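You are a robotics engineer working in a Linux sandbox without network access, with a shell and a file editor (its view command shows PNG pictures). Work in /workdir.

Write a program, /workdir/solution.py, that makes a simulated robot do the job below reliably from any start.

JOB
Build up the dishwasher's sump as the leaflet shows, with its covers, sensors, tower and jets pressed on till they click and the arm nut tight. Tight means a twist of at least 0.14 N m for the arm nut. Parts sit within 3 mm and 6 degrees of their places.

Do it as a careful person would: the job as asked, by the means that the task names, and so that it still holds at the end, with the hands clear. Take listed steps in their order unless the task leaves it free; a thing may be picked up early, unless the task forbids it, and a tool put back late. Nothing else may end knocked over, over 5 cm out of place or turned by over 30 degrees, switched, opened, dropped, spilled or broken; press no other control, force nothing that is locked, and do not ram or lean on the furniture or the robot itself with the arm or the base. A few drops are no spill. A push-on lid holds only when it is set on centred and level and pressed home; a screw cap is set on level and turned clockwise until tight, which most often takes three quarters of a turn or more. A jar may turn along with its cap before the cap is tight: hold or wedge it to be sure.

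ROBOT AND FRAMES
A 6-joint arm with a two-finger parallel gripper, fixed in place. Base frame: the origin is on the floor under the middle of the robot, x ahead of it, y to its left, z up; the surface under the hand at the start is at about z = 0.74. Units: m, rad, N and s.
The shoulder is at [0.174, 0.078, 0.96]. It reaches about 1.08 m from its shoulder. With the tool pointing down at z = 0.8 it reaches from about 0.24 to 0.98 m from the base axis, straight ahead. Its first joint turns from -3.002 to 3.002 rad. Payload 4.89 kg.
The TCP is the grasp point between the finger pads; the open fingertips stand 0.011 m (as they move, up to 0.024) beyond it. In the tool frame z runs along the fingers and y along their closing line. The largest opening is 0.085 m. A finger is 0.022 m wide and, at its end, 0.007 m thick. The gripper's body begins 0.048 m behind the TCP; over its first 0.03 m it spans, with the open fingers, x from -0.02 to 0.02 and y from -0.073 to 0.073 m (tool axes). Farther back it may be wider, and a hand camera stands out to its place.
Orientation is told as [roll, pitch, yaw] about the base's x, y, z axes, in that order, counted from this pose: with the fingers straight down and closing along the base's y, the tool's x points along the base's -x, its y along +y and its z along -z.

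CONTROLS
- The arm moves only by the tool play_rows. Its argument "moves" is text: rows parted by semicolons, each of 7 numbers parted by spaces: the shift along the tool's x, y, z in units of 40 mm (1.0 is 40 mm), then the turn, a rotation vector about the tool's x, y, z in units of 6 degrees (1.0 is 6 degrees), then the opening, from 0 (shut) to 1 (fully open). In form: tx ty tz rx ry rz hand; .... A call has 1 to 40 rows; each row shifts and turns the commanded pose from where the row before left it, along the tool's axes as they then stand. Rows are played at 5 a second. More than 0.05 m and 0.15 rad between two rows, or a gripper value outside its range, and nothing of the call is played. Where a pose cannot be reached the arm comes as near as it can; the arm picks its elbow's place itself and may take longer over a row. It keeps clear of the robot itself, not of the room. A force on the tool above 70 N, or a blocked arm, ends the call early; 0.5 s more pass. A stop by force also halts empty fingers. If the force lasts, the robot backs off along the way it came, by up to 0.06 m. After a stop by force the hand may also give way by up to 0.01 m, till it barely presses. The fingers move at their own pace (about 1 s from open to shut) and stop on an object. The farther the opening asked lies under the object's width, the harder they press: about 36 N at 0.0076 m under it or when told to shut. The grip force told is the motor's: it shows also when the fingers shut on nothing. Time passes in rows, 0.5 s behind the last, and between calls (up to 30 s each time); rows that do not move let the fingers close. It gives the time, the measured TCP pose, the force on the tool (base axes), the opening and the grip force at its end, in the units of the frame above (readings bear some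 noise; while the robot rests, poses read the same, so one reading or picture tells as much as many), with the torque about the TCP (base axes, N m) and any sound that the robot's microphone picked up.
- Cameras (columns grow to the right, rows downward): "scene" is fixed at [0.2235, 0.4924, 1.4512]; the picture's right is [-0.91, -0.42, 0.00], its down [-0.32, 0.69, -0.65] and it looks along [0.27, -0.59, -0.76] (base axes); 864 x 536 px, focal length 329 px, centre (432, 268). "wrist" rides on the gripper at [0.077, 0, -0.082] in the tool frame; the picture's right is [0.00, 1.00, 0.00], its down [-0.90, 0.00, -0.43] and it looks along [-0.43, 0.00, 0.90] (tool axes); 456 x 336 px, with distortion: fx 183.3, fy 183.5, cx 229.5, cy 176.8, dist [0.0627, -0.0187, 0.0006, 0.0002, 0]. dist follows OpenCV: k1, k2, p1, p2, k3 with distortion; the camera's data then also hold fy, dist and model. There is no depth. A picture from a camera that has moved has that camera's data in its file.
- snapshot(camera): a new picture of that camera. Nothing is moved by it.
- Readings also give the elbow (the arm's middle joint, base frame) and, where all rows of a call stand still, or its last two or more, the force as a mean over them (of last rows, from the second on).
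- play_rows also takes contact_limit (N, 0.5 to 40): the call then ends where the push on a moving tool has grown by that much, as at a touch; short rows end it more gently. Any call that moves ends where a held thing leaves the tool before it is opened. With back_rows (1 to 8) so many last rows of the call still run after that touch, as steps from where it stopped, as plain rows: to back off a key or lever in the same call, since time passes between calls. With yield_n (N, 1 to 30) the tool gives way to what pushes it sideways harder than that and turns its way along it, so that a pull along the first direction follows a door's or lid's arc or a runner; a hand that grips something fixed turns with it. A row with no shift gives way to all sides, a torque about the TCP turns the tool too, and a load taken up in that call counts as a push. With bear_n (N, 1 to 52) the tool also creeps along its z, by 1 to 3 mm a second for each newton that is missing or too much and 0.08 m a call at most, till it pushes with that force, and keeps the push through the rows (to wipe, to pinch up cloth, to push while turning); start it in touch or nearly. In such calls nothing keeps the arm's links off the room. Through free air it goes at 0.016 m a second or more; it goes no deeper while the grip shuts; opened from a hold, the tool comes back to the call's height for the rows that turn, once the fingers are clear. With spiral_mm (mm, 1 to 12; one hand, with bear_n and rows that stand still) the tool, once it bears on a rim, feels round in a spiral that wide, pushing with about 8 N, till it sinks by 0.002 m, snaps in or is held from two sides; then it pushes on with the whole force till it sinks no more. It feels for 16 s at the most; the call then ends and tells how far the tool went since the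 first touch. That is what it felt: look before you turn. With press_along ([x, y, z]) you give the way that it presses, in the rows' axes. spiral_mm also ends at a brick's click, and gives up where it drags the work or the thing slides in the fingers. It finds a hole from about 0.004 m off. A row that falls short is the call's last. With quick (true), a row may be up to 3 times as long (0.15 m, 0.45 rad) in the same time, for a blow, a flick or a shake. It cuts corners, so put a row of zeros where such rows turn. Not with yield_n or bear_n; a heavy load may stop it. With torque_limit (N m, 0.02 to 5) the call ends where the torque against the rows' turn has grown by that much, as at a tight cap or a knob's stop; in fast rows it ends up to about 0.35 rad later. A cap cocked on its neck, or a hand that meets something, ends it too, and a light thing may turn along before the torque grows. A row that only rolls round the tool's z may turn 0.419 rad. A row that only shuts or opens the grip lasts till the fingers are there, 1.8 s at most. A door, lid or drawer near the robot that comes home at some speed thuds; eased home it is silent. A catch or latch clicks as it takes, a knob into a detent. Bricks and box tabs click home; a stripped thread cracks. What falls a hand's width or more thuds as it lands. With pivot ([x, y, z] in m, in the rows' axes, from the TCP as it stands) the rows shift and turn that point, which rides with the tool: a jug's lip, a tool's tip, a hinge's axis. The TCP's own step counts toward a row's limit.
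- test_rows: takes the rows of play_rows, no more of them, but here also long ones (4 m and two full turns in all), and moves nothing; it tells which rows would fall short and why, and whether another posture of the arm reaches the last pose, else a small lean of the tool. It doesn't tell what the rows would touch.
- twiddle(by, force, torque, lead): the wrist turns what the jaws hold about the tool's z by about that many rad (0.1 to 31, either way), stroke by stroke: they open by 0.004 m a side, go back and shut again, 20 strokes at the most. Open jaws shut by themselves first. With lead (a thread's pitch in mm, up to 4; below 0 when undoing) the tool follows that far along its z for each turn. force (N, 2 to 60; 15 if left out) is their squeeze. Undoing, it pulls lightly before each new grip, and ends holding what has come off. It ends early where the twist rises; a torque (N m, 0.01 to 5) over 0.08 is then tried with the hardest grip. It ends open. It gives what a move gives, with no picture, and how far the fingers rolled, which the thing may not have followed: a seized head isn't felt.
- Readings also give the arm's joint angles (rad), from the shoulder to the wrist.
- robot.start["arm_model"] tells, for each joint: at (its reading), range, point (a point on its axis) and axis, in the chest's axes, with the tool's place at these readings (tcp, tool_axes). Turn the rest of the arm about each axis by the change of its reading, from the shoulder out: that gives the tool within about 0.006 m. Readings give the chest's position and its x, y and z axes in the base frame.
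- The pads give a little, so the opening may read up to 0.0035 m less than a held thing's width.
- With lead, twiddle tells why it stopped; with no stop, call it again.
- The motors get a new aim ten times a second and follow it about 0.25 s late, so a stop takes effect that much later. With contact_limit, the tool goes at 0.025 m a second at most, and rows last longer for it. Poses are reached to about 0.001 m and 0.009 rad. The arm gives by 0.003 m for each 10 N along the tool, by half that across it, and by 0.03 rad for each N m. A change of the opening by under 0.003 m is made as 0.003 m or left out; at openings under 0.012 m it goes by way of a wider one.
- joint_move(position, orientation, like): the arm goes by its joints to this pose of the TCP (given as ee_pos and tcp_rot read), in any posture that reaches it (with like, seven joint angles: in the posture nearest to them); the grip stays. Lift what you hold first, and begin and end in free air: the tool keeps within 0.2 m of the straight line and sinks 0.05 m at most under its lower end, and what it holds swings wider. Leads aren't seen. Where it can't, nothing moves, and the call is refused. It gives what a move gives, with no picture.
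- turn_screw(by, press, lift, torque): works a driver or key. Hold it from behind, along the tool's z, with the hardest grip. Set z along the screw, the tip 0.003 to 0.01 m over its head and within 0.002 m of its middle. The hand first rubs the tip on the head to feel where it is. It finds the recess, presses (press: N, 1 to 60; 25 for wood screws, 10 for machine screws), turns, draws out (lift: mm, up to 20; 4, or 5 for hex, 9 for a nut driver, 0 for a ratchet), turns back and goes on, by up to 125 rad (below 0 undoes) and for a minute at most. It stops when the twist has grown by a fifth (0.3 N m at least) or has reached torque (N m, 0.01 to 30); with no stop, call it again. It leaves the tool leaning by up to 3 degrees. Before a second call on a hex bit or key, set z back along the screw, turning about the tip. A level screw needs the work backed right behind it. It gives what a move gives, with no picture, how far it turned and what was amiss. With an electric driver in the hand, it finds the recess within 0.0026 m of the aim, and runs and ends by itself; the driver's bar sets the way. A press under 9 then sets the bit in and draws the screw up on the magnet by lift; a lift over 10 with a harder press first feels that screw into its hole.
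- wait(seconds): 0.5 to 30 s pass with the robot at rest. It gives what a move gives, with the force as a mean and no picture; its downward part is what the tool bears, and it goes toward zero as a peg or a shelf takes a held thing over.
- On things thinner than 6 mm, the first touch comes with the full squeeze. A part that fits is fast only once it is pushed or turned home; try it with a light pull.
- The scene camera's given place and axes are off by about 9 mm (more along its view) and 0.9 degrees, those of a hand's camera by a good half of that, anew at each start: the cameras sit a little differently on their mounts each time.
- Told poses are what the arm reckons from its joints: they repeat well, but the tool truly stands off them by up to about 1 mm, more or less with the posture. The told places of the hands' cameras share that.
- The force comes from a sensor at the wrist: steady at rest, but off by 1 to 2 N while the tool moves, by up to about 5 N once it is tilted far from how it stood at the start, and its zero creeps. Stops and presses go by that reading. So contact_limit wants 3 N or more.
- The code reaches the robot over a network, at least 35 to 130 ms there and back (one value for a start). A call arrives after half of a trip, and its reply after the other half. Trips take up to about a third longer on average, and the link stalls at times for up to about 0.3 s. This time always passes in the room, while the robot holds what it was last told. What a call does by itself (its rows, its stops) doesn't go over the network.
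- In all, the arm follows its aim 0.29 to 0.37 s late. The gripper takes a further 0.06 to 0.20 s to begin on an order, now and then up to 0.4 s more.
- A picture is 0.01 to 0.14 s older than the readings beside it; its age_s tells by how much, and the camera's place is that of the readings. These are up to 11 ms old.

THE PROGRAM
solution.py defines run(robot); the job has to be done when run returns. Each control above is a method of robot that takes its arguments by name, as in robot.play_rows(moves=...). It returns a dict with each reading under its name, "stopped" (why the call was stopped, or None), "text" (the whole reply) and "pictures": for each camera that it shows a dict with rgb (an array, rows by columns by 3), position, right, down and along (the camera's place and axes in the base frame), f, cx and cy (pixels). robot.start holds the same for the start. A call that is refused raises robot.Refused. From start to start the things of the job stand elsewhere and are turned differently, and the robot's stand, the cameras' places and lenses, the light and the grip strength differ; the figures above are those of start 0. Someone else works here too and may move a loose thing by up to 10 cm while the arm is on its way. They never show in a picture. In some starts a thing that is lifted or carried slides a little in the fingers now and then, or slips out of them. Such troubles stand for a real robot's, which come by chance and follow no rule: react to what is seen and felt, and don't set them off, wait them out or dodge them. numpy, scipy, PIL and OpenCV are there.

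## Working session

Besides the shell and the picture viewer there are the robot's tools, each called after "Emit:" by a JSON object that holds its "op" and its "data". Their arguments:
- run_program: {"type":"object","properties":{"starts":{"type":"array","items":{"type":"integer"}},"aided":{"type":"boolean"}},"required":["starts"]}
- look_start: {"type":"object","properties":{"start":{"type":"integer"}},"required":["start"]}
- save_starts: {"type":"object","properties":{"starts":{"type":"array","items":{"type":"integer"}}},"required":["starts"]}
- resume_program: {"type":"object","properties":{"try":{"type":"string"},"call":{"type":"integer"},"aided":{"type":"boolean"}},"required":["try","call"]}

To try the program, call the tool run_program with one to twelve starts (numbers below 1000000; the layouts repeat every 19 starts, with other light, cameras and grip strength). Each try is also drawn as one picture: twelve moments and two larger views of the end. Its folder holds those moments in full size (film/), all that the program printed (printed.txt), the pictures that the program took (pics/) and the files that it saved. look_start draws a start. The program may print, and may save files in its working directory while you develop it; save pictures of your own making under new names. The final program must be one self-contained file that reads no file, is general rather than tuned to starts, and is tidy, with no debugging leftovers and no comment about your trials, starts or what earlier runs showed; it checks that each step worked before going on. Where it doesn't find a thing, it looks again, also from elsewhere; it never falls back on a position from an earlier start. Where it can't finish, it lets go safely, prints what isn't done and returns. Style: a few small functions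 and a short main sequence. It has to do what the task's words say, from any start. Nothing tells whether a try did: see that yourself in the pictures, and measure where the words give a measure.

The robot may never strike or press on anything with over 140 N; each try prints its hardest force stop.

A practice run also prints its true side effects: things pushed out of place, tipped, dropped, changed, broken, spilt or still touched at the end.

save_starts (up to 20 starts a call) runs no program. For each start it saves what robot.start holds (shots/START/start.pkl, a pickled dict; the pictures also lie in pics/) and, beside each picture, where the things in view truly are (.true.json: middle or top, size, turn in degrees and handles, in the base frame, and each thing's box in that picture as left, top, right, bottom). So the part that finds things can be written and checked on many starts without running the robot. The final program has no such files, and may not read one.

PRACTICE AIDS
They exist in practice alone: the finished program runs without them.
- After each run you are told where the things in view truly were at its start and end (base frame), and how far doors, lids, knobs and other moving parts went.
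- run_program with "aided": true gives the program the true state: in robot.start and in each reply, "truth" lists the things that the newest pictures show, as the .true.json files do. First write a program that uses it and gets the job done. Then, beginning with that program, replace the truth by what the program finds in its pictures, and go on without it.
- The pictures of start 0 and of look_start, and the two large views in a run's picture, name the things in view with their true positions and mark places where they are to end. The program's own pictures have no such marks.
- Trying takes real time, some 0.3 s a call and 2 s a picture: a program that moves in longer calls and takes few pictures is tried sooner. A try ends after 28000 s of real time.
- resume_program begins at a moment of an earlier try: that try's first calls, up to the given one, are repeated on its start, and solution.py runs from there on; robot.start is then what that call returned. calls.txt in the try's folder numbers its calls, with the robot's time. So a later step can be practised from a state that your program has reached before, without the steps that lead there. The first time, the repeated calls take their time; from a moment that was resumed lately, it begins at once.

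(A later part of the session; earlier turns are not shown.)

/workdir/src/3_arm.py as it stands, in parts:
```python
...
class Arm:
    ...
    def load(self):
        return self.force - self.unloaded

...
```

```bash
cd /workdir && cat tmp/exp7.py; cat src/dev.py; cat src/4_plan.py; cat src/1b_parts.py
```

```text
def truth(cell):
    r = cell.robot.snapshot(camera="scene")
    return [(t['name'][:5], round(t['foot_top_z'][0]*1000-740), t.get('yaw'), t.get('tilt')) for t in r['truth'] if t['name'] in ('spray tower','arm nut')]

_cell = []
def resists(arm, zero):
    cell = _cell[0]
    for push, step, n, limit in ((46, 8, 5, 0.22), (52, 15, 3, 0.26), (52, 23, 2, 0.30), (52, 8, 5, 0.26)):
        for p in (15, 28, 41):
            if arm.load()[2] < p - 5: arm.bear(p)
        arm.bear(push)
        j, t0 = arm.joints[-1], arm.twist
        done = arm.play([arm.row(roll=step)] * n, bear_n=push, torque_limit=limit)
        print("  X test", push, step, limit, "stalled" if not done else "ran", round(arm.joints[-1] - j), round(t0 - zero, 2), round(arm.twist - zero, 2), arm.load().round(1), arm.popped, truth(cell))
        arm.bear(20); arm.ease()
        arm.play([arm.row((0, 0, 3))]); arm.move((raised(arm.pose, arm.pose[2] + 1), 3)); zero = arm.twist; arm.creep(4)
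    arm.ease()
    return True


def run(robot):
    cell = Cell(robot); arm = cell.arm; _cell.append(cell)
    survey(cell)
    for name in [TOWER, "arm bearing", SPRAY_ARM, NUT]:
        install(cell, cell.part(name))
        if name == SPRAY_ARM: print("  X before", truth(cell))
    print("X end", truth(cell))


_run = run
np.set_printoptions(suppress=True, legacy='1.25')
_cells, _init = [], Cell.__init__


def _new(self, robot):
    _init(self, robot); _cells.append(self)


Cell.__init__ = _new


def _state():
    c = _cells[-1]
    return dict(mount=c.mount.copy(), gain=c.gain.copy(), sump=c.sump.place, trays=[t.place for t in c.trays], fixtures=[t.place for t in c.fixtures],
                leaflet=c.leaflet and (c.leaflet.place, c.leaflet.shape.prisms), parts={p.name: (p.place, p.fitted) for p in c.parts},
                held=c.held and (c.held.name, c.held.grip.hold.copy(), c.held.grip.width))


class _Spy:
    def __init__(s, robot):
        import time
        s.states = {}
        s.robot, s.start, s.Refused, s.rec, s.t0, s.clock = robot, robot.start, robot.Refused, [('start', {}, robot.start)], time.time(), 0

    def __getattr__(s, name):
        def call(**kw):
            import time, pickle
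            r = getattr(s.robot, name)(**kw)
            s.rec.append((name, kw, r))
            if name == 'snapshot' and _cells: s.states[len(s.rec) - 1] = _state()
            s.clock = r.get('clock', s.clock)
            skip = ('clock', 'ee_pos', 'tcp_rot', 'force:', 'wrist_torque', 'finger_gap', 'gripper_force', 'joint', 'elbow', 'chest', 'mean force')
            extra = ' | '.join(l[:110] for l in r['text'].split('\n') if not l.startswith(skip))
            opts = {k: v for k, v in kw.items() if k != 'moves'}
            if 'ee_pos' in r:
                print('   #%d t%.0f w%.0f %s n%d %s p(%.1f %.1f %.1f) y%.0f l%.0f F%s T%.3f g%.1f/%.0f %s' % (len(s.rec) - 1, s.clock, time.time() - s.t0, name[:4], kw.get('moves', '').count(';') + 1, opts or '',
                      r['ee_pos'][0] * 1e3, r['ee_pos'][1] * 1e3, r['ee_pos'][2] * 1e3 - 740, np.degrees(r['tcp_rot'][2]), np.degrees(r['tcp_rot'][1]), r['force'], r['wrist_torque'][2], r['finger_gap'] * 1e3, r['gripper_force'], extra))
            else:
                print('   #%d %s' % (len(s.rec) - 1, name))
            return r
        return call


def run(robot):
    import sys, pickle, traceback, time
    out = sys.stdout
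    sys.stdout = open('log.txt', 'w', buffering=1)
    spy = _Spy(robot)
    try:
        _run(spy)
    except Exception:
        traceback.print_exc(file=sys.stdout)
    finally:
        pickle.dump(spy.rec, open('rec.pkl', 'wb')); pickle.dump(spy.states, open('states.pkl', 'wb'))
        sys.stdout.close(); sys.stdout = out
        lines = [l for l in open('log.txt') if not l.startswith('  ')]
        print('sim %.0f wall %.0f' % (spy.clock, time.time() - spy.t0), ''.join(lines[-2:])[-200:])


# ---------------------------------------------------------------- choosing a grip

@dataclass
class Grip:
    pose: np.ndarray        # of the hand as it shuts
    width: float            # of the part between the fingers
    opening: float          # on the way down
    hold: np.ndarray        # the part's place in the tool frame
    goal: np.ndarray        # where the part is carried to
    home: bool              # whether that is its seat
    sag: float = 0.0        # how far the part has slid down in the fingers


@lru_cache
def hand_balls(gap):
    """Balls (x, y, z, radius) in the tool frame that fill the hand."""
    balls = [(x, y, -48, 0) for x in (-20, -7, 7, 20) for y in (-20, -7, 7, 20)]
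    balls += [(0, 0, -105, 44), (0, 0, -150, 46), (86, 0, -91, 22), (58, 0, -100, 22), (-47, 0, -102, 24)]
    for i, block in enumerate(finger_blocks(gap)):
        low, high, counts = block[0:4], block[4:8], (9, 3, 11) if i % 3 == 0 else (5, 3, 4)
        for x, y, z in product(*(np.linspace(0, 1, count) for count in counts)):
            balls.append((*np.outer((1 - x, x), (1 - y, y)).ravel() @ (low + z * (high - low)), 1.5 * (i % 3 > 0)))
    return np.array(balls)


def clearance(things, pose, gap):
    """The room between the hand and the things, a little generous from above."""
    balls = hand_balls(gap)
    centres = np.vstack([carry(hand_frame(pose), balls[:, :3]), posture(pose)[3]]) + (0, 0, 1.5)
    radii = np.append(balls[:, 3], (62, 62, 66))
    room = (centres[:, 2] - radii).min()
    for thing in things:
        local = carry(np.linalg.inv(thing.place), centres)
        near = (np.hypot(*local[:, :2].T) - radii < thing.shape.radius + 6) & (local[:, 2] - radii < thing.shape.height + 6)
        if near.any():
            room = min(room, (thing.shape.distance(local[near]) - radii[near]).min())
    return room


def tightness(room):
    return max(0.0, 2.8 - room) ** 2 + 0.3 * max(0.0, 5 - room) + 40 * (room < 0.4)


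def cheapest(options, extra):
    """Of options (cost, ...), the least total and its outcome, where extra tells (further cost, outcome) for one."""
    best = np.inf, None
    for cost, *option in sorted(options, key=lambda option: option[0]):
        if cost >= best[0]:
            break
        more, outcome = extra(*option)
        if cost + more < best[0]:
            best = cost + more, outcome
    return best


def squared(part, yaw):
    """The part's place once pads that close across this yaw have turned it square to them."""
    x, y, z = part.place[:3, 2] @ frame(yaw=yaw)[:3, :3]
    if abs(y) > 0.9:
        return part.place
    turn = frame(yaw=yaw, pitch=np.degrees(np.arctan2(x, z)))
    spin = heading(turn.T @ part.place) if part.wide or part.period and tilt(part.place) < 1 else 0
    return centred(part, turn @ frame(yaw=spin), middle(part))


def grip_pose(part, place, band, yaw, lean, share, offset):
    """The hand's pose with that share of the band on the pads, so far off their middle, and the width there."""
    bottom, top, width, aside = band
    turn, length = hand_frame((0, 0, 0, yaw, lean))[:3, :3], share * (top - bottom)
    along = abs(turn[:, 2] @ place[:3, 2])
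    depth = length / 2 * along + 4.5 * (1 - along ** 2)
    centre = carry(place, np.array([aside, 0, top - length / 2]))
    if abs(turn[:, 1] @ place[:3, 2]) > 0.5:
        span = (carry(place, part.shape.corners) - centre) @ turn[:, 1]
        centre, width = centre + turn[:, 1] * (span.max() + span.min()) / 2, np.ptp(span)
    return np.array([*centre - turn @ (offset, 0, finger_reach(width) - depth), yaw, lean]), width


def spare_bands(part):
    """Bands that are good only for setting the part aside, each with a cost for lying off its middle."""
    if part.wide or not part.astray:
        return [(abs(band[3]) / 20, band) for band in part.spare]
    cuts = [(np.linspace(bottom, top, max(round((top - bottom) / 10), 1) + 1), 2 * radius)
            for bottom, top, radius, *rest in part.shape.prisms if not any(rest)]
    return [(abs(low + high - 2 * part.shape.middle[2]) / 12, (low, high, width, 0))
            for heights, width in cuts for low, high in zip(heights, heights[1:])]


def grip_options(part, arm, avoid):
    """Ways to take the part, as (cost, exact, band, yaw, lean, share, offset); only an exact one leads to its seat."""
    axis, upright = part.place[:3, 2], tilt(part.place) < 1
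    known = upright or not part.period and any(abs(tilt(part.place) - pitch) < 0.1 for pitch, _ in part.shape.rests() if pitch < 120)
    if part.skews and (upright or part.wide):
        yaws = np.degrees(np.arctan2(*part.place[1::-1, 0])) + np.array(part.skews)
    else:
        yaws = np.degrees(np.arctan2(axis[1], axis[0])) * (not upright) + np.arange(0, 360, 15)
    holds = [(abs(offset) * 0.4 + (1 - share) * 6, part.band, share, offset) for share in (1, 0.7, 0.45)
             for offset in (0, 3.5, -3.5, 7, -7) if upright or part.wide or not part.period]
    holds += [(2 + cost + abs(offset) * 0.4, band, 1, offset) for cost, band in spare_bands(part) for offset in (0, 6, -6)]
    for yaw in wrap(yaws):
        askew = abs(axis @ frame(yaw=yaw)[:3, 1])
        by_ends = askew > 0.9 and known
        leans = [0] * int(by_ends) if askew > 0.4 else range(-40, 41, 10) if axis[2] > 0.94 else range(-45, 61, 5)
        for lean, (cost, band, share, offset) in product(leans, holds):
            exact = known and askew < 0.02 and band is part.band
            cost += abs(wrap(yaw - arm.pose[3])) / 90 + abs(yaw) / 180 + max(0.1 * lean, -0.2 * lean) * (axis[2] > 0.94)
            cost += 6 * sum(abs(wrap(yaw - tried, 180)) < 20 for tried in avoid) + 15 * askew * (not by_ends) + ASIDE * (not exact)
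            yield cost, exact, band, yaw, lean, share, offset


def choose_grip(part, arm, things, goals, avoid):
    """The best way to take the part and set it at one of the goals (cost, place, home), clear of the things."""
    known, places = {}, np.array([place for _, place, _ in goals])

    def set_down_cost(pose, gap, goal, home):
        if not reachable(pose):
            return np.inf, None
        key = tuple(pose.round(1))
        if key not in known:
            known[key] = tightness(clearance(things, pose, gap))
        return known[key], (goal, home)

    def grip_cost(exact, band, yaw, *stance):
        place = squared(part, yaw)
        pose, width = grip_pose(part, place, band, yaw, *stance)
        narrow, wide = round(width + 6), min(round(width + 13), FULL_GAP)
        if narrow > FULL_GAP or not reachable(pose) or not reachable(raised(pose, pose[2] + 60)):
            return np.inf, None
        tight = tightness(clearance(things + [part], pose, narrow))
        if tight > 40:
            return np.inf, None
        hold, options = np.linalg.inv(hand_frame(pose)) @ place, []
        tools = places @ np.linalg.inv(hold)
        leans = np.degrees(np.arctan2(tools[:, 2, 0], -tools[:, 2, 2]))
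        for i in np.flatnonzero((abs(tools[:, 2, 1]) < 0.02) & (-46 < leans) & (leans < 61)):
            (cost, goal, home), put = goals[i], pose_of(tools[i])
            screwed = home and part.name == NUT
            if (exact or not home) and not (screwed and (stance[0] or stance[2])):
                roll = abs(posture(put)[2] + 150) / 30 if screwed else abs(wrap(put[3] - yaw)) / 120 + abs(put[3]) / 240
                options.append((cost + roll - ASIDE * (not exact), put, narrow, goal, home))
        cost, outcome = cheapest(options, set_down_cost)
        roomy = tightness(clearance(things + [part], pose, wide)) < tight + 1.5
        return tight + cost + 1.5 * (not roomy), outcome and Grip(pose, width, wide if roomy else narrow, hold, *outcome)

    return cheapest(grip_options(part, arm, avoid), grip_cost)[1]



# ---------------------------------------------------------------- what the leaflet shows

@dataclass(eq=False)
class Thing:
    name: str
    shape: Shape
    colour: str = None
    seat: tuple = None      # where its foot belongs, in the sump's axes
    entry: float = 0.0      # the height at which its foot meets what guides it there
    band: tuple = None      # the fingers take it between these heights, over this width, this far off its middle
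    period: int = 0         # it looks the same after this turn; 0 if it is round
    skews: tuple = None     # the hand's turns against it that give a grip; None for any
    clicks: bool = False
    bare: float = 0.0       # below this height it doesn't have its colour
    propped: float = 0.0    # it may lie this high on a rack
    spare: tuple = ()       # further bands of a wide part, good only for setting it aside
    place: np.ndarray = None
    grip: object = None     # how it is held while it is carried
    astray: tuple = ()      # where it fell or was pushed; from then on it may lie in any way
    fitted: bool = False

    @property
    def wide(self):
        return self.shape.radius > 60

    @cached_property
    def inner(self):
        """Points just inside the coloured part of a small thing."""
        points = self.shape.corners[(self.shape.corners[:, 2] >= self.bare) & (self.shape.radius < 30)]
        return (0.7 * points + 0.3 * points.mean(0))[::1 + len(points) // 30] if len(points) else points


def sump():
    prisms = [(0, 7.5, 0, 0, 0, 135, 102.5), (7.5, 20, 30, 2.3, 1.8, 92, 63.5), (20, 55, 33.9, -76), (20, 39, 32.5),
              (20, 32, 35.7), (20, 40, 18.7, 88, -48), (20, 32, 22.5, 88, -48), (20, 40, 12, 100, 30),
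              (20, 32, 16.3, 100, 30), (20, 32, 11.8, 5, -72), (20, 32, 7.8, -60, -72), (20, 55, 3.5, 36, 70)]
    holes = [(20, 55, 29.9, -76), (20, 39, 29.1), (20, 40, 16, 88, -48), (20, 40, 9.5, 100, 30),
             (20, 32, 8.6, 5, -72), (20, 32, 4.7, -60, -72)]
    return Thing("sump", Shape(prisms, holes), "dark", period=360)


def parts():
    """The loose parts in the leaflet's order."""
    blades = [(19, 27.5, 4), (19, 27.5, 0, 0, 0, 13, 1.2), (19, 27.5, 0, 0, 0, 1.2, 13)]
    jet = Shape([(0, 13, 7.5)], [(9, 13, 2.1), (0, 9, 4.3)])
    return [
        Thing("flood float", Shape([(0, 19.3, 20)], [(0, 19.3, 4.5)]), "yellow", (36, 70, 20), 55, (5, 19.3, 40, 0)),
        Thing("drain rotor", Shape([(0, 17, 8), (17, 19, 13.5), *blades]), "white", (88, -48, 20), 40,
              (21.2, 27.5, 26.5, 0), 90, (0, 90, 180, 270), bare=17),
        Thing("check valve", Shape([(0, 26, 8.7)]), "red", (100, 30, 20), 40, (21, 26, 17.4, 0)),
        Thing("float stop", Shape([(0, 14, 8.3)], [(0, 10, 3.8)]), "white", (36, 70, 45), 55, (3, 14, 16.6, 0), clicks=True),
        Thing("drain cover", Shape([(0, 21, 22.5)], [(0, 18, 19)]), "white", (88, -48, 32), 48, (5, 21, 45, 0), clicks=True),
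        Thing("valve cap", Shape([(0, 19.7, 16)], [(0, 17, 12.3)]), "black", (100, 30, 32), 46, (5, 19.7, 32, 0), clicks=True),
        Thing("heat probe", Shape([(0, 10, 4.3), (10, 28, 7)]), "green", (-60, -72, 22.3), 32, (14, 28, 14, 0),
              clicks=True, bare=10),
        Thing("soil sensor", Shape([(0, 11, 8), (11, 27.3, 11.3)], [(27, 27.3, 7)]), "orange", (5, -72, 21), 32,
              (14, 27.3, 22.6, 0), clicks=True),
        Thing("diverter gear", Shape([(0, 9, 9.6)], [(0, 9, 4)]), "black", (0, 0, 20), 41, (2, 9, 19, 0)),
        Thing("diverter disc", Shape([(0, 4, 27.5), (4, 14, 7.8)], [(1, 4, 5.8, 18), (1, 4, 5.8, -11.6, 13.8), (1, 14, 3.3)]),
              "blue", (0, 0, 29), 41, (6, 14, 15.8, 0), 360),
        Thing("spray tower", Shape([(0, 17.5, 36.5), (17.5, 22, 17.2), (22, 56, 12.75), (56, 88.4, 5.75)]), "grey",
              (0, 0, 32), 44, (32, 56, 25.5, 0), clicks=True),
        Thing("fine filter", Shape([(0, 49, 29)], [(0, 49, 25.8)]), "dark", (-76, 0, 20), 55, (37, 49, 58, 0)),
        Thing("flat screen", Shape([(0, 2, 0, 0, 0, 75, 43), (2, 13, 33.5, -34), (2, 13, 17.2, 42)],
                                   [(1, 13, 30, -34), (1, 13, 13.3, 42)]), "steel", (-42, 0, 55), 121,
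              (4, 13, 67, -34), 360, propped=8, spare=((4, 13, 34.4, 42),)),
        Thing("coarse filter", Shape([(0, 26, 24), (26, 29, 29), (29, 43.5, 0, 0, 0, 23, 3)], [(28, 29, 22.5)]), "blue",
              (-76, 0, 43), 69, (32, 43.5, 6, 0), 180, (0, 180)),
        Thing("arm bearing", Shape([(0, 6, 12.8)], [(0, 6, 6.3)]), "white", (0, 0, 88), 121, (0.6, 6, 25.6, 0)),
        Thing("spray arm", Shape([(0, 16.3, 21.7), (0, 14, 10, 0, 0, 130, 8, 0.05), (14, 22, 4, 122), (14, 22, 4, -122)],
                                 [(0, 16.3, 6.5)]), "white", (0, 0, 94), 121, (3, 16.3, 43.6, 0), 180, (0, 15, -15, 180, 165, 195),
              spare=tuple((2, 14, 37 - abs(aside) / 10, aside) for aside in (45, -45, 70, -70, 95, -95))),
        Thing("arm nut", Shape([(0, 15.3, 14.8)], [(0, 12, 6.2)]), "black", (0, 0, 120.5), 121, (3, 15.3, 29.8, 0)),
        Thing("first end jet", jet, "red", (122, 0, 108.3), 116, (3, 13, 15, 0), clicks=True),
        Thing("second end jet", jet, "red", (-122, 0, 108.3), 116, (3, 13, 15, 0), clicks=True),
    ]


def tray():
    return Thing("tray", Shape([(0, 12, 13, 0, 0, 137, 117)], [(4, 12, 10.5, 0, 0, 137, 117)]), "pale blue", period=180)


def holders():
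    """The two sockets that one of the trays has, in that tray's axes."""
    return Thing("holders", Shape([(4, 15, 7.8, -55, -93), (4, 15, 11.8, -55, -35)],
                                  [(4, 15, 4.7, -55, -93), (4, 15, 8.6, -55, -35)]))


def rack():
    """The two rails that the other tray has."""
    return Thing("rack", Shape([(4, 12, 0, 96, y, 51, 3) for y in (10, -90)]))
```

```bash
cd /workdir && cat src/1_shapes.py src/2_vision.py
```

```text
# ---------------------------------------------------------------- shapes

def outline(radius, x=0.0, y=0.0, long=0.0, wide=0.0, taper=0.0):
    """Points and outward normals round a rectangle with rounded corners."""
    count = 4 * int(1.85 * np.sqrt(radius))
    turn = (np.arange(count) + 0.5) * 2 * np.pi / max(count, 1)
    normals = [np.c_[np.cos(turn), np.sin(turn)]]
    points = [np.sign(normals[0]) * (long, wide) + radius * normals[0]]
    for axis, (half, other) in enumerate(((long, wide), (wide, long))):
        count = int(min(half / 1.5, 8 + half / 10))
        for sign in (-1, 1):
            run = ((np.arange(count) + 0.5) / max(count, 1) * 2 - 1) * half
            points.append(np.roll(np.c_[run, np.full(count, sign * (other + radius))], axis, 1))
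            normals.append(np.roll(np.tile((0, sign), (count, 1)), axis, 1))
    points = np.vstack(points)
    points[:, 1] -= np.sign(points[:, 1]) * taper * np.minimum(abs(points[:, 0]), long)
    return points + (x, y), np.vstack(normals)


def level(points, z):
    return np.c_[points, np.full(len(points), float(z))]


def plan_distance(prisms, points):
    """Distance, seen from above, of points (..., 1 or prisms, 2) from each prism."""
    _, _, radius, x, y, long, wide, taper = prisms.T
    run = abs(points[..., 0] - x)
    a, b = run - long, abs(points[..., 1] - y) - wide + taper * np.minimum(run, long)
    return np.hypot(np.maximum(a, 0), np.maximum(b, 0)) + np.minimum(np.maximum(a, b), 0) - radius


def prism_distance(prisms, points):
    flat, z = plan_distance(prisms, points[..., None, :2]), points[..., 2:]
    upright = np.maximum(z - prisms[:, 1], prisms[:, 0] - z)
    return np.hypot(np.maximum(flat, 0), np.maximum(upright, 0)) + np.minimum(np.maximum(flat, upright), 0)


class Shape:
    """Upright prisms (bottom, top, *outline), with holes of the same form sunk into them."""

    def __init__(self, prisms, holes=()):
        self.prisms, self.holes = (np.array([(*row, 0, 0, 0, 0, 0)[:8] for row in rows], float).reshape(-1, 8)
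                                   for rows in (prisms, holes))
        self.height = self.prisms[:, 1].max()
        self.walls = [(outline(*prism[2:])[0], *prism[:2]) for prism in self.prisms]
        self.corners = np.vstack([level(points, z) for points, *ends in self.walls for z in ends])
        self.radius = np.hypot(*self.corners[:, :2].T).max()
        self.middle = np.array([0, 0, np.average(self.prisms[:, :2].mean(1), weights=[
            (top - bottom) * cv2.contourArea(cv2.convexHull(rim.astype(np.float32))) for rim, bottom, top in self.walls])])
        points, tangents, probes = [], [], []
        loops = [(prism[i], prism[2:], 0.4, 0.3 - 0.6 * i) for prism in self.prisms for i in (0, 1)]
        loops += [(z, hole[2:], 0, 0.3 if z else -0.3) for hole in self.holes for z in hole[:2] if z in (0, hole[1])]
        for z, size, out, up in loops:
            rim, normals = outline(*size)
            free = prism_distance(self.prisms, level(rim + out * normals, z + up)).min(-1) > 0
            points.append(level(rim, z)[free])
            tangents.append(level(normals[:, ::-1] * (-1, 1), 0)[free])
            probes.append(level(rim + out * normals, z - up if out and z in (0, self.height) else z + up)[free])
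        self.points, self.tangents, self.probes = np.vstack(points), np.vstack(tangents), np.vstack(probes)

    def distance(self, points):
        distance = prism_distance(self.prisms, points).min(-1)
        for hole in self.holes:
            distance = np.maximum(distance, -prism_distance((hole + (0, 9, 0, 0, 0, 0, 0, 0))[None], points)[..., 0])
        return distance

    def rests(self):
        """The ways that it can rest other than upright, as (pitch, height of its origin)."""
        if self.radius > 60:
            return [(180, self.height)]
        profile = [(sign * (r + max(long, wide)), z) for *ends, r, _, _, long, wide, _ in self.prisms for z in ends for sign in (-1, 1)]
        hull, found = cv2.convexHull(np.float32(profile))[:, 0], []
        for a, b in zip(hull, np.roll(hull, -1, 0)):
            pitch = np.degrees(np.arctan2(b[1] - a[1], b[0] - a[0])) if a[1] != b[1] else 180 * (a[1] > 0)
            weight = (self.middle[1:] - a) @ (b - a) / ((b - a) @ (b - a))
            if pitch > 0 and 0 < weight < 1 and np.hypot(*(b - a)) > 0.3 * max(self.height, self.radius):
                found.append((pitch, a @ (np.sin(np.radians(pitch)), -np.cos(np.radians(pitch)))))
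        return found

    def hides(self, points, eye):
        """Whether the shape stands between each point and the eye."""
        rays = (eye - points)[:, None]
        ends = (self.prisms[:, :2].T[:, None] - points[:, 2:]) / (rays[..., 2] + 1e-9)
        near, far = np.maximum(ends.min(0), 0), np.minimum(ends.max(0), 1)
        closest = ((self.prisms[:, 3:5] - points[:, None, :2]) * rays[..., :2]).sum(-1) / (rays[..., :2] ** 2).sum(-1)
        along = np.stack([near, far, np.clip(closest, near, far)])[..., None]
        return ((plan_distance(self.prisms, points[:, None, :2] + along * rays[..., :2]).min(0) < 0) & (near < far)).any(1)

    def edges(self, eye):
        """Points and directions of the edges that the eye sees."""
        points, tangents, probes = [self.points], [self.tangents], [self.probes]
        for rim, bottom, top in self.walls:
            heights = np.linspace(bottom, top, int(min((top - bottom) / 3, 8)) + 2)[1:-1]
            middle, ahead = rim.mean(0), rim.mean(0) - eye[:2]
            if len(heights) and np.hypot(*ahead) > 1.3 * np.hypot(*(rim - middle).T).max():
                bearing = (rim - eye[:2]) @ (-ahead[1], ahead[0]) / ((rim - eye[:2]) @ ahead)
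                for side in rim[[bearing.argmin(), bearing.argmax()]]:
                    out = (side - middle) * 0.5 / np.hypot(*(side - middle))
                    points.append(np.c_[np.tile(side, (len(heights), 1)), heights])
                    tangents.append(np.tile((0, 0, 1), (len(heights), 1)))
                    probes.append(points[-1] + (*out, 0))
        seen = ~self.hides(np.vstack(probes), eye)
        return np.vstack(points)[seen], np.vstack(tangents)[seen]


def finger_reach(gap):
    """How far the fingertips stand beyond the TCP."""
    return np.interp(gap, (0, 20, 40, 60, 85), (24, 24.1, 22.4, 18.7, 11))


def finger_blocks(gap):
    """Convex pieces of both fingers in the tool frame, each as two rectangles (x, inner y, outer y, z)."""
    half, tip = gap / 2, finger_reach(gap)
    pad, base = (11, half, half + 7, tip), (11, half, half + 14, tip - 37)
    joint, palm = (19, half + 6, half + 27, tip - 50), (20, 10, 48 + 0.3 * gap, -58)
    return [np.array([(x * sign, y * side, z) for x, *span, z in piece for sign in (-1, 1) for y in span])
            for side in (-1, 1) for piece in ((pad, base), (base, joint), (joint, palm))]


# ---------------------------------------------------------------- pictures

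# Bounds on warmth and on magenta, as shares of the brightness, and on the brightness against the picture's.
COLOURS = {
    "red": ((0.2, 1), (0.17, 1), (0, 9)),
    "orange": ((0.185, 0.5), (-0.07, 0.14), (0, 9)),
    "yellow": ((0.15, 0.5), (-0.4, -0.09), (0, 9)),
    "green": ((-0.2, 0.14), (-1, -0.11), (0, 9)),
    "blue": ((-1, -0.17), (0.02, 1), (0, 9)),
    "pale blue": ((-0.19, -0.05), (-0.05, 0.05), (0.2, 9)),
    "white": ((-0.045, 0.06), (-0.06, 0.05), (0.55, 9)),
    "steel": ((-0.04, 0.09), (-0.06, 0.05), (0.5, 9)),
    "grey": ((-0.055, 0.06), (-0.06, 0.05), (0.4, 1.6)),
    "dark": ((-0.11, 0.06), (-0.06, 0.06), (-1, 0.78)),
    "black": ((-0.07, 0.09), (-0.06, 0.06), (-1, 0.55)),
}
KIN = {"steel": "white", "grey": "white", "dark": "black"}


def sample(image, pixels):
    flat = np.asarray(pixels, np.float32).reshape(-1, pixels.shape[-2], 2)
    values = cv2.remap(image, flat, None, cv2.INTER_LINEAR)
    return values.reshape(pixels.shape[:-1] + image.shape[2:])


class View:
    """A wrist picture, enlarged twice, with its edges and the place that it was taken from."""

    def __init__(self, picture, tool, gap, mount, gain):
        self.lens = np.array([picture["f"], picture["fy"]]) * 2, np.array([picture["cx"], picture["cy"]]) * 2 + 0.5
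        self.dist, self.tool = picture["dist"], tool
        self.axes = np.array([picture["right"], picture["down"], picture["along"]]).T
        self.mount(mount)
        self.small = picture["rgb"]
        mixed = cv2.transform(self.rgb, np.array([[0.4, 0.4, 0.3], [0.8, -0.8, 0], [0.5, 0.5, -1.0]], np.float32))
        gx, gy = cv2.Sobel(mixed, -1, 1, 0, scale=0.25), cv2.Sobel(mixed, -1, 0, 1, scale=0.25)
        total = np.ones((1, 3), np.float32)
        xx, xy, yy = (cv2.transform(product, total) for product in (gx * gx, gx * gy, gy * gy))
        self.slope = cv2.merge([xx, xy, yy])
        power = cv2.magnitude(xx - yy, 2 * xy) + 1e-3
        faint = (1.2 + 0.02 * cv2.blur(np.ascontiguousarray(mixed[..., 0]), (9, 9))) ** 2
        weight = power / ((power + faint) * cv2.dilate(power, np.ones((5, 5))))
        self.lines = cv2.merge([(xx - yy) * weight, 2 * xy * weight])
        self.soft_lines = cv2.GaussianBlur(self.lines, (0, 0), 1.5)
        self.free = np.zeros(mixed.shape[:2], np.uint8)
        self.free[5:-30, 5:-5] = 1
        for block in finger_blocks(gap):
            self.cover(carry(tool, block))
        self.balance(gain)

    @property
    def rgb(self):
        return cv2.GaussianBlur(cv2.resize(self.small.astype(np.float32), None, fx=2, fy=2, interpolation=cv2.INTER_CUBIC), (0, 0), 1.0)

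    def balance(self, gain):
        self.gain, self.last_tint = gain.astype(np.float32), (None, None)

    def tint(self, colour):
        """How well each pixel has the colour, from 0 to 1."""
        if colour != self.last_tint[0]:
            red, green, blue = cv2.split(self.rgb * self.gain)
            light = red + green + blue + 30
            tones = (red - blue) / light, (red + blue - 2 * green) / light, light / np.percentile(light[self.free > 0][::16], 70)
            inside = [np.minimum(tone - low, high - tone) / soft
                      for tone, (low, high), soft in zip(tones, COLOURS[colour], (0.03, 0.03, 0.25))]
            self.last_tint = colour, np.clip(np.min(inside, 0) + 0.5, 0, 1).astype(np.float32)
        return self.last_tint[1]

    def mount(self, error):
        """Corrects the camera's place on the hand by a shift and a turn in the tool's axes."""
        self.eye = carry(self.tool, error[:3] + (77, 0, -81.5))
        self.turn = Rotation.from_rotvec(self.tool[:3, :3] @ error[3:], degrees=True).as_matrix() @ self.axes

    def project(self, points):
        local = (points - self.eye) @ self.turn
        flat = local[..., :2] / np.maximum(local[..., 2:], 1)
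        k1, k2, p1, p2, _ = self.dist
        square = np.minimum((flat ** 2).sum(-1, keepdims=True), 3)
        bent = flat * (1 + (k1 + k2 * square) * square + 2 * (flat @ (p2, p1))[..., None]) + square * (p2, p1)
        return np.clip(bent * self.lens[0] + self.lens[1], -3e4, 3e4)

    def cover(self, points):
        hull = cv2.convexHull(self.project(points).astype(np.int32))
        cv2.fillConvexPoly(self.free, hull, 0)
        cv2.polylines(self.free, [hull], True, 0, 9)

    def shows(self, points):
        return sample(self.free, self.project(points)) > 0

    def edges(self, shape, place):
        """The shape's edge points in this picture, their pixels and the edges' normals there."""
        points, tangents = shape.edges(carry(np.linalg.inv(place), self.eye))
        points = carry(place, points)
        pixels = self.project(points)
        along = self.project(points + 0.5 * tangents @ place[:3, :3].T) - pixels
        normals = along[:, ::-1] * (-1, 1) / (np.hypot(*along.T)[:, None] + 1e-9)
        seen = sample(self.free, pixels) > 0
        return points[seen], pixels[seen], normals[seen], len(seen)


def doubled(normals):
    return np.c_[normals[:, 0] ** 2 - normals[:, 1] ** 2, 2 * normals[:, 0] * normals[:, 1]]


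def agreement(views, shape, place):
    """How well the shape's edges lie on those of the pictures (0 to 1), and the share of them in sight."""
    total, count, share = 0.0, 0, 0.0
    for view in views:
        points, pixels, normals, of = view.edges(shape, place)
        if len(points):
            total += (sample(view.lines, pixels) * doubled(normals)).sum()
            count, share = count + len(points), max(share, len(points) / of)
    return total / (count + 8), share


def scan(views, thing, place, span, step, axes=np.eye(3)[:2]):
    """The score and the place of the best shift of the thing along the axes, on a grid, by edges and colour."""
    ticks = np.arange(-(span // step), span // step + 1) * step
    shifts = np.stack(np.meshgrid(*[ticks] * len(axes)), -1).reshape(-1, len(axes))
    total, count, inner = np.zeros(len(shifts)), 0, carry(place, thing.inner)

    def moved(points):
        pixels = view.project(points)
        return pixels + np.tensordot(shifts, np.array([view.project(points + axis) - pixels for axis in axes]), 1)

    for view in views:
        points, _, normals, _ = view.edges(thing.shape, place)
        if len(points):
            few = slice(None, None, 1 + len(points) // 200)
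            total += sample(view.soft_lines, moved(points[few])).reshape(len(shifts), -1) @ doubled(normals[few]).ravel()
            count += len(points[few])
            if len(inner):
                total += 0.3 * len(points[few]) * sample(view.tint(thing.colour), moved(inner)).mean(1)
    return total.max() / (count + 8), nudged(place, np.append(shifts[total.argmax()] @ axes, np.zeros(3)))


def edge_offsets(view, pixels, normals, span):
    """For each pixel, the way along its normal to the nearest clear edge, and how much that edge counts."""
    ticks = np.arange(-span - 0.5, span + 0.6, 0.5)
    across = np.c_[normals[:, 0] ** 2, 2 * normals[:, 0] * normals[:, 1], normals[:, 1] ** 2]
    slope = (sample(view.slope, pixels[:, None] + ticks[:, None] * normals[:, None]) * across[:, None]).sum(-1)
    slope = np.sqrt(np.maximum(slope, 0))
    slope = slope[:, :-2] + 2 * slope[:, 1:-1] + slope[:, 2:]
    before, here, after = slope[:, :-2], slope[:, 1:-1], slope[:, 2:]
    peaks = (here >= before) * (here > after) * np.sqrt(here) * np.exp(-0.5 * (ticks[2:-2] / span) ** 2)
    at = np.arange(len(pixels)), peaks.argmax(1)
    offsets = ticks[2:-2][at[1]] + 0.25 * (after[at] - before[at]) / np.maximum(2 * here[at] - before[at] - after[at], 1e-6)
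    offsets = np.clip(offsets, -span, span)
    clear = (sample(view.lines, pixels + offsets[:, None] * normals) * doubled(normals)).sum(1)
    return offsets, np.maximum(clear, 0) ** 2 * (peaks[at] > 0)


def nudged(place, change):
    """The place after a shift (mm) and a turn about its own origin (degrees), both in the table's axes."""
    moved = place.copy()
    moved[:3, :3] = Rotation.from_rotvec(change[3:], degrees=True).as_matrix() @ place[:3, :3]
    moved[:3, 3] += change[:3]
    return moved


def change_between(start, end):
    """The shift and the turn that lead from one frame to the other, in the first one's axes."""
    move = np.linalg.inv(start) @ end
    return np.append(move[:3, 3], Rotation.from_matrix(move[:3, :3]).as_rotvec(degrees=True))


SLIDE, SLIDE_AND_TURN = np.eye(6)[[0, 1]], np.eye(6)[[0, 1, 5]]


def refine(views, shape, place, ways, mount=None):
    """Fits the shape's edges by moving it in the given ways; with a mount, that is fitted too, in place."""
    for span in (5, 4, 3, 3):
        rates, offsets, weights = [], [], []
        for view in views:
            points, pixels, normals, _ = view.edges(shape, place)
            if len(points) < 4:
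                continue
            moved = [view.project(points + way[:3] + np.cross(np.radians(way[3:]), points - place[:3, 3])) for way in ways]
            if mount is not None:
                for way in np.eye(6):
                    view.mount(mount + way)
                    moved.append(view.project(points))
                view.mount(mount)
            rates.append(((np.array(moved) - pixels) * normals).sum(-1).T)
            offset, weight = edge_offsets(view, pixels, normals, span)
            offsets.append(offset)
            weights.append(weight)
        if not rates:
            break
        rates, offsets, weights = np.vstack(rates), np.concatenate(offsets), np.concatenate(weights)
        change = np.zeros(rates.shape[1])
        for _ in range(4):
            weighted = rates.T * weights / (1 + ((offsets - rates @ change) / (0.3 * span)) ** 2)
            change = np.linalg.solve(weighted @ rates + 0.3 * np.eye(len(change)), weighted @ offsets)
        place = nudged(place, change[:len(ways)] @ ways)
        if mount is not None:
            mount += change[len(ways):]
            for view in views:
                view.mount(mount)
    return place


def turned(place, yaw):
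    return nudged(place, np.array([0, 0, 0, 0, 0, yaw], float))


def calibrate(views, thing, guess):
    """The camera's error on its mount and the shape's place, from pictures taken with the hand turned apart."""
    shape = thing.shape
    points, targets = shape.corners[::10], []
    for view in views:
        tries = [scan([view], thing, nudged(guess, np.array([0, 0, z, 0, 0, yaw])), 27, 1.5)
                 for yaw in (-3, -1, 1, 3) for z in (-8, -4, 0, 4, 8)]
        seen = max(tries, key=lambda found: found[0])[1]
        targets.append(view.project(carry(refine([view], shape, refine([view], shape, seen, np.eye(6)), np.eye(6)), points)))

    def misfit(unknown):
        for view in views:
            view.mount(unknown[3:])
        moved = carry(nudged(guess, unknown[:3] @ SLIDE_AND_TURN), points)
        return np.append([view.project(moved) - target for view, target in zip(views, targets)], unknown[6:] * 3)

    unknown = least_squares(misfit, np.zeros(9), loss="soft_l1").x
    misfit(unknown)
    mount = unknown[3:]
    return refine(views, shape, nudged(guess, unknown[:3] @ SLIDE_AND_TURN), SLIDE_AND_TURN, mount), mount
```

```bash
cd /workdir && cat src/2b_search.py; cat tmp/brief.py; cat log.sh; ls runs | tail -30; df -h /workdir; free -m
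```

```text
# ---------------------------------------------------------------- finding things

def tilt(place):
    return np.degrees(np.arccos(np.clip(place[2, 2], -1, 1)))


def middle(thing, place=None):
    return carry(thing.place if place is None else place, thing.shape.middle)


def centred(thing, turn, point):
    """The place of the thing that is turned so, with its middle at the point."""
    return frame(*point - middle(thing, turn)) @ turn


def top_of(thing):
    return carry(thing.place, thing.shape.corners)[:, 2].max()


def distance(things, points):
    """Distance of each point from the nearest of the things and the table."""
    nearest = points[..., 2]
    for thing in things:
        nearest = np.minimum(nearest, thing.shape.distance(carry(np.linalg.inv(thing.place), points)))
    return nearest


def floor(things, point):
    """The height of the surface that a thing at this point stands on; thin walls don't count."""
    heights = np.arange(0, 130, 0.5)
    columns = np.array([level(np.tile(point[:2] + shift, (len(heights), 1)), 0) + np.outer(heights, (0, 0, 1))
                        for shift in ((3, 3), (-3, -3), (3, -3), (-3, 3))])
    return ((distance(things, columns) < 0.01) * heights).max(1).min()


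def overlaps(thing, place, others):
    """Whether the thing at this place would share its room with one of the others."""
    core = carry(place, thing.shape.middle + 0.5 * (thing.shape.corners[::3] - thing.shape.middle))
    return any((prism_distance(other.shape.prisms, carry(np.linalg.inv(other.place), core)).min(-1) < 0).mean() > 0.2
               for other in others)


def colour_match(views, thing, place):
    """How much more the thing's outline is filled with its colour than what lies round it."""
    inside, outside = [np.zeros(3)], [np.zeros(1)]
    for view in views:
        blocks = [view.project(carry(place, np.vstack([level(rim, bottom), level(rim, top)])))
                  for rim, bottom, top in thing.shape.walls if bottom >= thing.bare]
        pixels = np.vstack(blocks)
        low, high = np.maximum(pixels.min(0) - 8, 0).astype(int), np.maximum(pixels.max(0) + 8, 0).astype(int)
        window = np.s_[low[1]:high[1], low[0]:high[0]]
        free, tint = view.free[window], view.tint(thing.colour)[window]
        if free.any():
            mask = np.zeros_like(free)
            for block in blocks:
                cv2.fillConvexPoly(mask, cv2.convexHull((block - low).round().astype(np.int32)), 1)
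            inside.append(tint[mask * free > 0])
            outside.append(tint[(cv2.dilate(mask, np.ones((13, 13))) - cv2.dilate(mask, np.ones((5, 5)))) * free > 0])
    return np.concatenate(inside).mean() - 0.7 * np.concatenate(outside).mean()


def match(views, thing, place):
    """How well the thing at this place explains the pictures; edges and colour both have to fit."""
    edges, share = agreement(views, thing.shape, place)
    return np.sqrt(max(edges, 0) * max(colour_match(views, thing, place), 0)) * min(1, 2 * share)


def colour_plan(views, colour, grid):
    """How much the points of the grid have the colour in the pictures that show them."""
    pixels = [view.project(grid) for view in views]
    seen = np.array([sample(view.free, at) for view, at in zip(views, pixels)])
    return ((seen * [sample(view.tint(colour), at) for view, at in zip(views, pixels)]).sum(0) + 0.01) / (seen.sum(0) + 0.03)


def proposals(views, thing, box, others, count):
    """The places in the box (low corner, high corner) where most of the thing's colour is, clear of the others."""
    shape = thing.shape
    step = float(np.clip(shape.radius / 12, 2, 5))
    grid = np.stack(np.meshgrid(*[np.arange(low, high, step) for low, high in zip(*box)], [3]), -1)[:, :, 0]
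    heights = (12, 32, 52, 72, 92) if thing.astray else (shape.middle[2], shape.height)[:1 + (shape.radius < 30)]
    plans = {z: colour_plan(views, thing.colour, grid + (0, 0, z)) for z in heights}
    for plan, other in product(plans.values(), others):
        rim = cv2.convexHull(((carry(other.place, other.shape.corners)[:, :2] - box[0]) / step).astype(np.int32))
        cv2.fillConvexPoly(plan, rim, 0)
    span = np.arange(-int(shape.radius / step + 5), int(shape.radius / step + 6)) * step
    patch = np.stack(np.meshgrid(span, span, [0]), -1)[:, :, 0]
    tries, scores = list(product(np.arange(0, 180, 4) if thing.wide else [0], plans)), []
    for yaw, z in tries:
        off = plan_distance(shape.prisms, carry(frame(yaw=-yaw), patch)[..., None, :2]).min(-1)
        inner, ring = off < 0, (off > step) & (off < 4 * step)
        scores.append(cv2.filter2D(plans[z], -1, inner / inner.sum() - 0.9 * ring / ring.sum()))
    best, which, found = np.max(scores, 0), np.argmax(scores, 0), []
    least = max(0.08, 0.3 * best.max())
    while len(found) < count and best.max() > least:
        at = np.unravel_index(best.argmax(), best.shape)
        yaw, z = tries[which[at]]
        found.append(frame(*grid[at][:2], z + 3, yaw))
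        best[np.hypot(*(grid - grid[at])[..., :2].transpose(2, 0, 1)) < np.clip(1.5 * shape.radius, 15, 100)] = 0
    return found


def set_down(thing, point, ground, yaw, pitch=0.0, height=0.0):
    """The thing's place with its middle over the point."""
    place = frame(0, 0, floor(ground, point) + height, yaw, pitch)
    place[:2, 3] = point[:2] - middle(thing, place)[:2]
    return place


def snug(views, thing, places, ground, span):
    """The best fit of the thing near any of the places, at rest on the ground, and its score."""
    step = 1.0 if span < 15 else 2.0
    tries = sorted((scan(views, thing, place, span, step) for place in places), key=lambda found: -found[0])
    fits = []
    for _, place in tries[:2]:
        start = min(places, key=lambda start: np.abs(start - place)[:3, :3].sum())
        sink = floor(ground, middle(thing, place)) - floor(ground, middle(thing, start))
        if sink:
            place = scan(views, thing, nudged(place, np.eye(6)[2] * sink), 6, 1)[1]
        place = refine(views, thing.shape, place, SLIDE_AND_TURN if thing.period or tilt(place) > 1 else SLIDE)
        fits.append((match(views, thing, place), place))
    return max(fits, key=lambda fit: fit[0])


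def in_sight(views, thing, place):
    return [view for view in views if view.shows(carry(place, thing.shape.corners)).mean() > 0.3]


def attitudes(thing, yaw):
    """All the ways that a fallen thing may be turned; a wide one runs about along that yaw."""
    if thing.wide:
        turns = product(range(0, thing.period, 180), (-7, -3.5, 0, 3.5, 7), range(-24, 25, 8), (0, 22, -22, 90, -90, 180))
        return [frame(yaw=yaw + flip + turn, pitch=pitch) @ rolled(roll) for flip, turn, pitch, roll in turns]
    return [frame(yaw=yaw, pitch=pitch) for pitch in range(0, 181, 15)
            for yaw in np.linspace(0, 360, 1 + int(23.9 * np.sin(np.radians(pitch))), endpoint=False)]


def tumbled_fit(views, thing, point, yaw, ground, span):
    """The best fit of the thing in any attitude with its middle near the point, and its score."""
    ray = np.sum([(point - view.eye) / np.linalg.norm(point - view.eye) for view in views], 0)
    axes = np.linalg.svd(ray[None])[2] * [[2], [1], [1]]
    tries = [scan(views, thing, centred(thing, turn, point), span, span / 5, axes) for turn in attitudes(thing, yaw)]
    tries, fits = [place for _, place in sorted(tries, key=lambda found: -found[0])], []
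    for place in [place for place in tries if tilt(place) < 80][:4] + [place for place in tries if tilt(place) > 80][:6]:
        spins = [0] if thing.wide else range(0, max(thing.period, 1), 15)
        place = max((scan(views, thing, place @ frame(yaw=spin), 2, 1, axes) for spin in spins), key=lambda found: found[0])[1]
        for _ in range(3):
            place = refine(views, thing.shape, place, np.eye(6))
        afloat = abs(distance(ground, carry(place, thing.shape.corners)).min())
        doubt = 0.06 + 0.1 * (tilt(place) > 100 and thing.shape.height < thing.shape.radius) + min(max(afloat - 3, 0) / 50, 0.15)
        fits.append((match(views, thing, place) - doubt, place if tilt(place) > 5 else frame(*place[:3, 3], heading(place))))
    return max(fits, key=lambda fit: fit[0])


def best_fit(views, thing, guess, ground, span, enough=CLEAR_MATCH):
    """The thing's score and place near the guess: upright if that fits well, else in the best of its rests, or tumbled."""
    point, sight = guess[:3, 3], in_sight(views, thing, guess)
    yaws = heading(guess) + (np.add.outer((0, 180), (-3, 0, 3)).ravel() if thing.wide else np.arange(0, max(thing.period, 1), 15))
    start = set_down(thing, point, ground, 0)
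    fits = [snug(sight, thing, [turned(frame(z=lift) @ start, yaw) for yaw in yaws], ground, span)
            for lift in {0, thing.propped}]
    if thing.seat and max(score for score, _ in fits) < enough:
        for pitch, height in thing.shape.rests():
            start = set_down(thing, point, ground, 0, pitch, height)
            turns = yaws if pitch == 180 else range(0, 360, 15)
            score, place = snug(sight, thing, [frame(*point, yaw) @ frame(*-point) @ start for yaw in turns], ground, span)
            fits.append((score - (0.1 if pitch == 180 else 0.04), place))
        if thing.astray and sight:
            fits.append(tumbled_fit(sight, thing, point, heading(guess), ground, max(span, 14)))
    return max(fits, key=lambda fit: fit[0])


def likely_places(views, thing, box, ground, others):
    """Where in the box to try the thing: where its colour is and, if it went astray, round about where it did."""
    def promise(guess):
        place = set_down(thing, guess[:3, 3], ground, heading(guess))
        return scan(in_sight(views, thing, place), thing, place, 22 if thing.shape.radius > 28 else 12, 2)[0]

    if not thing.astray:
        guesses = proposals(views, thing, box, others + ground[:1], 6 if thing.wide else 16)
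        return guesses if thing.wide else sorted(guesses, key=promise)[-4:]
    alike = [other for other in others if KIN.get(other.colour, other.colour) == KIN.get(thing.colour, thing.colour)]
    guesses = proposals(views, thing, box, [other for other in alike if not (thing.wide and other.fitted)], 10)
    points = [np.add(thing.astray, shift) for shift in product((-38, 0, 38), repeat=2)] * (not thing.wide)
    return guesses + [frame(*point, floor(ground, point) + thing.shape.middle[2]) for point in points]


def search(views, thing, box, ground, others):
    """Scores and places, the best first, of what looks like the thing in the box."""
    span = 22 if thing.shape.radius > 28 or thing.astray else 12
    fits = [best_fit(views, thing, guess, ground, span) for guess in likely_places(views, thing, box, ground, others)]

    def rank(fit):
        return -fit[0] + (min(np.hypot(*middle(thing, fit[1])[:2] - thing.astray), 200) / 1400 if thing.astray else 0)

    return sorted((fit for fit in fits if not overlaps(thing, fit[1], others)), key=rank)
import sys,re,itertools
for run in sys.argv[1:]:
    out=[]; cur=''
    for l in open(f'/workdir/runs/{run}/log.txt'):
        l=l.rstrip()
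        k=re.match(r'  grip ([a-z ]+?) \[',l)
        if k: cur=k.group(1)
        n=re.match(r'   #(\d+)',l)
        if n: call=n.group(1)
        h=re.search(r'heard: ([^|]*)',l)
        if h and h.group(1).strip()!='snap': out.append(f'#{call} [{cur}] {h.group(1).strip()}')
        if 'passed its limit' in l: out.append(f'#{call} [{cur}] FORCE')
        if not l.startswith(' '): out.append((f'#{call} ' if 'nowhere' not in l else '')+l[:60])
        k=re.match(r'  lowered ([a-z ]+?) (\(.*\)) 5 ',l)
        if k and k.group(2)!='(0, 0)': out.append(f'{k.group(1)} search')
        k=re.match(r'  close ([a-z ]+?) (\d\S*) .* shift \[(.*)\]',l)
        if k and (float(k.group(2))<0.3 or max(abs(float(x)) for x in k.group(3).split())>3.5): out.append(f'#{call} moved {k.group(1)}')
    print(run,' | '.join(k+(f' x{n}' if n>1 else '') for k,n in ((k,len(list(g))) for k,g in itertools.groupby(out))))
R=${1:-$(ls -d runs/*|tail -1)}; sed 's/stopped in row/ST/; s/mean force: \[[^]]*\]//; s/the force on the tool changed by as much as was asked//; s/; the commanded pose now lies.*got//' $R/log.txt | cut -c1-${2:-200}
021_start54
021_start55
021_start56
022_start49
023_start49
024_start49
025_start57
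025_start58
025_start59
025_start60
025_start61
025_start62
025_start63
025_start64
025_start65
025_start67
025_start69
025_start70
026_start57
026_start59
026_start71
026_start72
026_start73
026_start74
026_start75
026_start76
026_start77
026_start78
026_start79
026_start80
Filesystem      Size  Used Avail Use% Mounted on
/dev/vda        252G  5.1G   77G   7% /
               total        used        free      shared  buff/cache   available
Mem:            3984         329        3690          13         177        3655
Swap:              0           0           0
```

```bash
cd /workdir && grep -n "X test\|torque_limit" runs/026_start72/log.txt | cut -c1-330; python - <<'E'
import pickle
rec=pickle.load(open('runs/026_start72/rec.pkl','rb'))
for i,(n,kw,r) in enumerate(rec):
    if 'torque_limit' in kw: print(i,repr(r['stopped']))
E
grep -n "X spin" runs/025_start59/log.txt | head -40
```

```text
172:   #120 t240 w1121 play n5 {'bear_n': 46, 'torque_limit': 0.22} p(668.7 290.2 149.8) y166 l0 F[-2.9, 0.5, 5.1] T-0.050 g12.0/0 stopped in row 3: the torque grew by the amount asked; the commanded pose is now the measured one
174:  X test 46 8 0.22 stalled 8 0.0 -0.05 [-2.2  0.4  4.7] False [('spray', 32, -90.0, 0), ('arm n', 111, 11.0, 0)]
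185:   #132 t254 w1210 play n3 {'bear_n': 52, 'torque_limit': 0.26} p(669.2 290.6 150.1) y163 l1 F[-2.5, 1.4, 5.0] T-0.040 g11.5/0 stopped in row 2: the torque grew by the amount asked; the commanded pose is now the measured one
187:  X test 52 15 0.26 stalled 3 -0.02 -0.04 [-1.5  1.7  4.6] False [('spray', 32, -91.0, 0), ('arm n', 111, 10.0, 0)]
198:   #144 t267 w1298 play n2 {'bear_n': 52, 'torque_limit': 0.3} p(670.1 290.6 150.3) y156 l2 F[-1.5, 3.0, 4.8] T-0.010 g11.5/0 stopped in row 2: the torque grew by the amount asked; the commanded pose is now the measured one
200:  X test 52 23 0.3 stalled 9 0.0 0.0 [-0.9  2.7  4.8] False [('spray', 32, -92.0, 0), ('arm n', 111, 9.0, 0)]
211:   #156 t281 w1384 play n5 {'bear_n': 52, 'torque_limit': 0.26} p(671.4 290.6 150.0) y157 l2 F[-1.7, -0.4, 4.0] T-0.020 g12.0/0 stopped in row 3: the torque grew by the amount asked; the commanded pose is now the measured one
213:  X test 52 8 0.26 stalled 3 0.02 -0.01 [-1.  -0.4  4.2] False [('spray', 32, -93.0, 0), ('arm n', 111, 8.0, 0)]
120 'stopped in row 3: the torque grew by the amount asked; the commanded pose is now the measured one'
132 'stopped in row 2: the torque grew by the amount asked; the commanded pose is now the measured one'
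144 'stopped in row 2: the torque grew by the amount asked; the commanded pose is now the measured one'
156 'stopped in row 3: the torque grew by the amount asked; the commanded pose is now the measured one'
387:  X spin 117.1 [-2.6 -0.4  5.4] 0.03 6 True
393:  X spin 115.7 [-0.3 -2.1  6.5] 0.02 6 True
399:  X spin 114.4 [-2.9 -4.2  7. ] 0.02 6 True
404:  X spin 113.0 [ 0.4 -1.4  4.2] 0.01 6 True
410:  X spin 111.4 [-0.3 -0.4  4.1] 0.03 6 True
416:  X spin 110.2 [-1.9  1.6  5.5] 0.01 6 True
421:  X spin 110.0 [-1.1 -0.3  4.9] 0.04 6 True
427:  X spin 110.0 [ 2.  -0.9  6.5] 0.06 6 True
434:  X spin 110.0 [-0.4 -0.2  5. ] 0.04 6 True
441:  X spin 110.0 [-0.1 -2.2  5. ] 0.01 6 True
447:  X spin 110.0 [ 0.7 -0.2  5.8] 0.03 6 True
454:  X spin 110.0 [ 1.9 -2.1  6. ] 0.04 6 True
460:  X spin 110.0 [ 0.3 -2.6  6.9] 0.04 6 True
467:  X spin 110.0 [ 0.7 -2.   6.9] 0.05 6 True
474:  X spin 110.0 [ 0.3 -1.7  7.1] 0.06 6 True
480:  X spin 110.0 [-0.9 -0.2  5.1] 0.04 6 True
487:  X spin 110.0 [-1.4 -3.4  6.3] 0.02 6 True
494:  X spin 110.0 [ 1.  -0.8  5.7] 0.06 6 True
```

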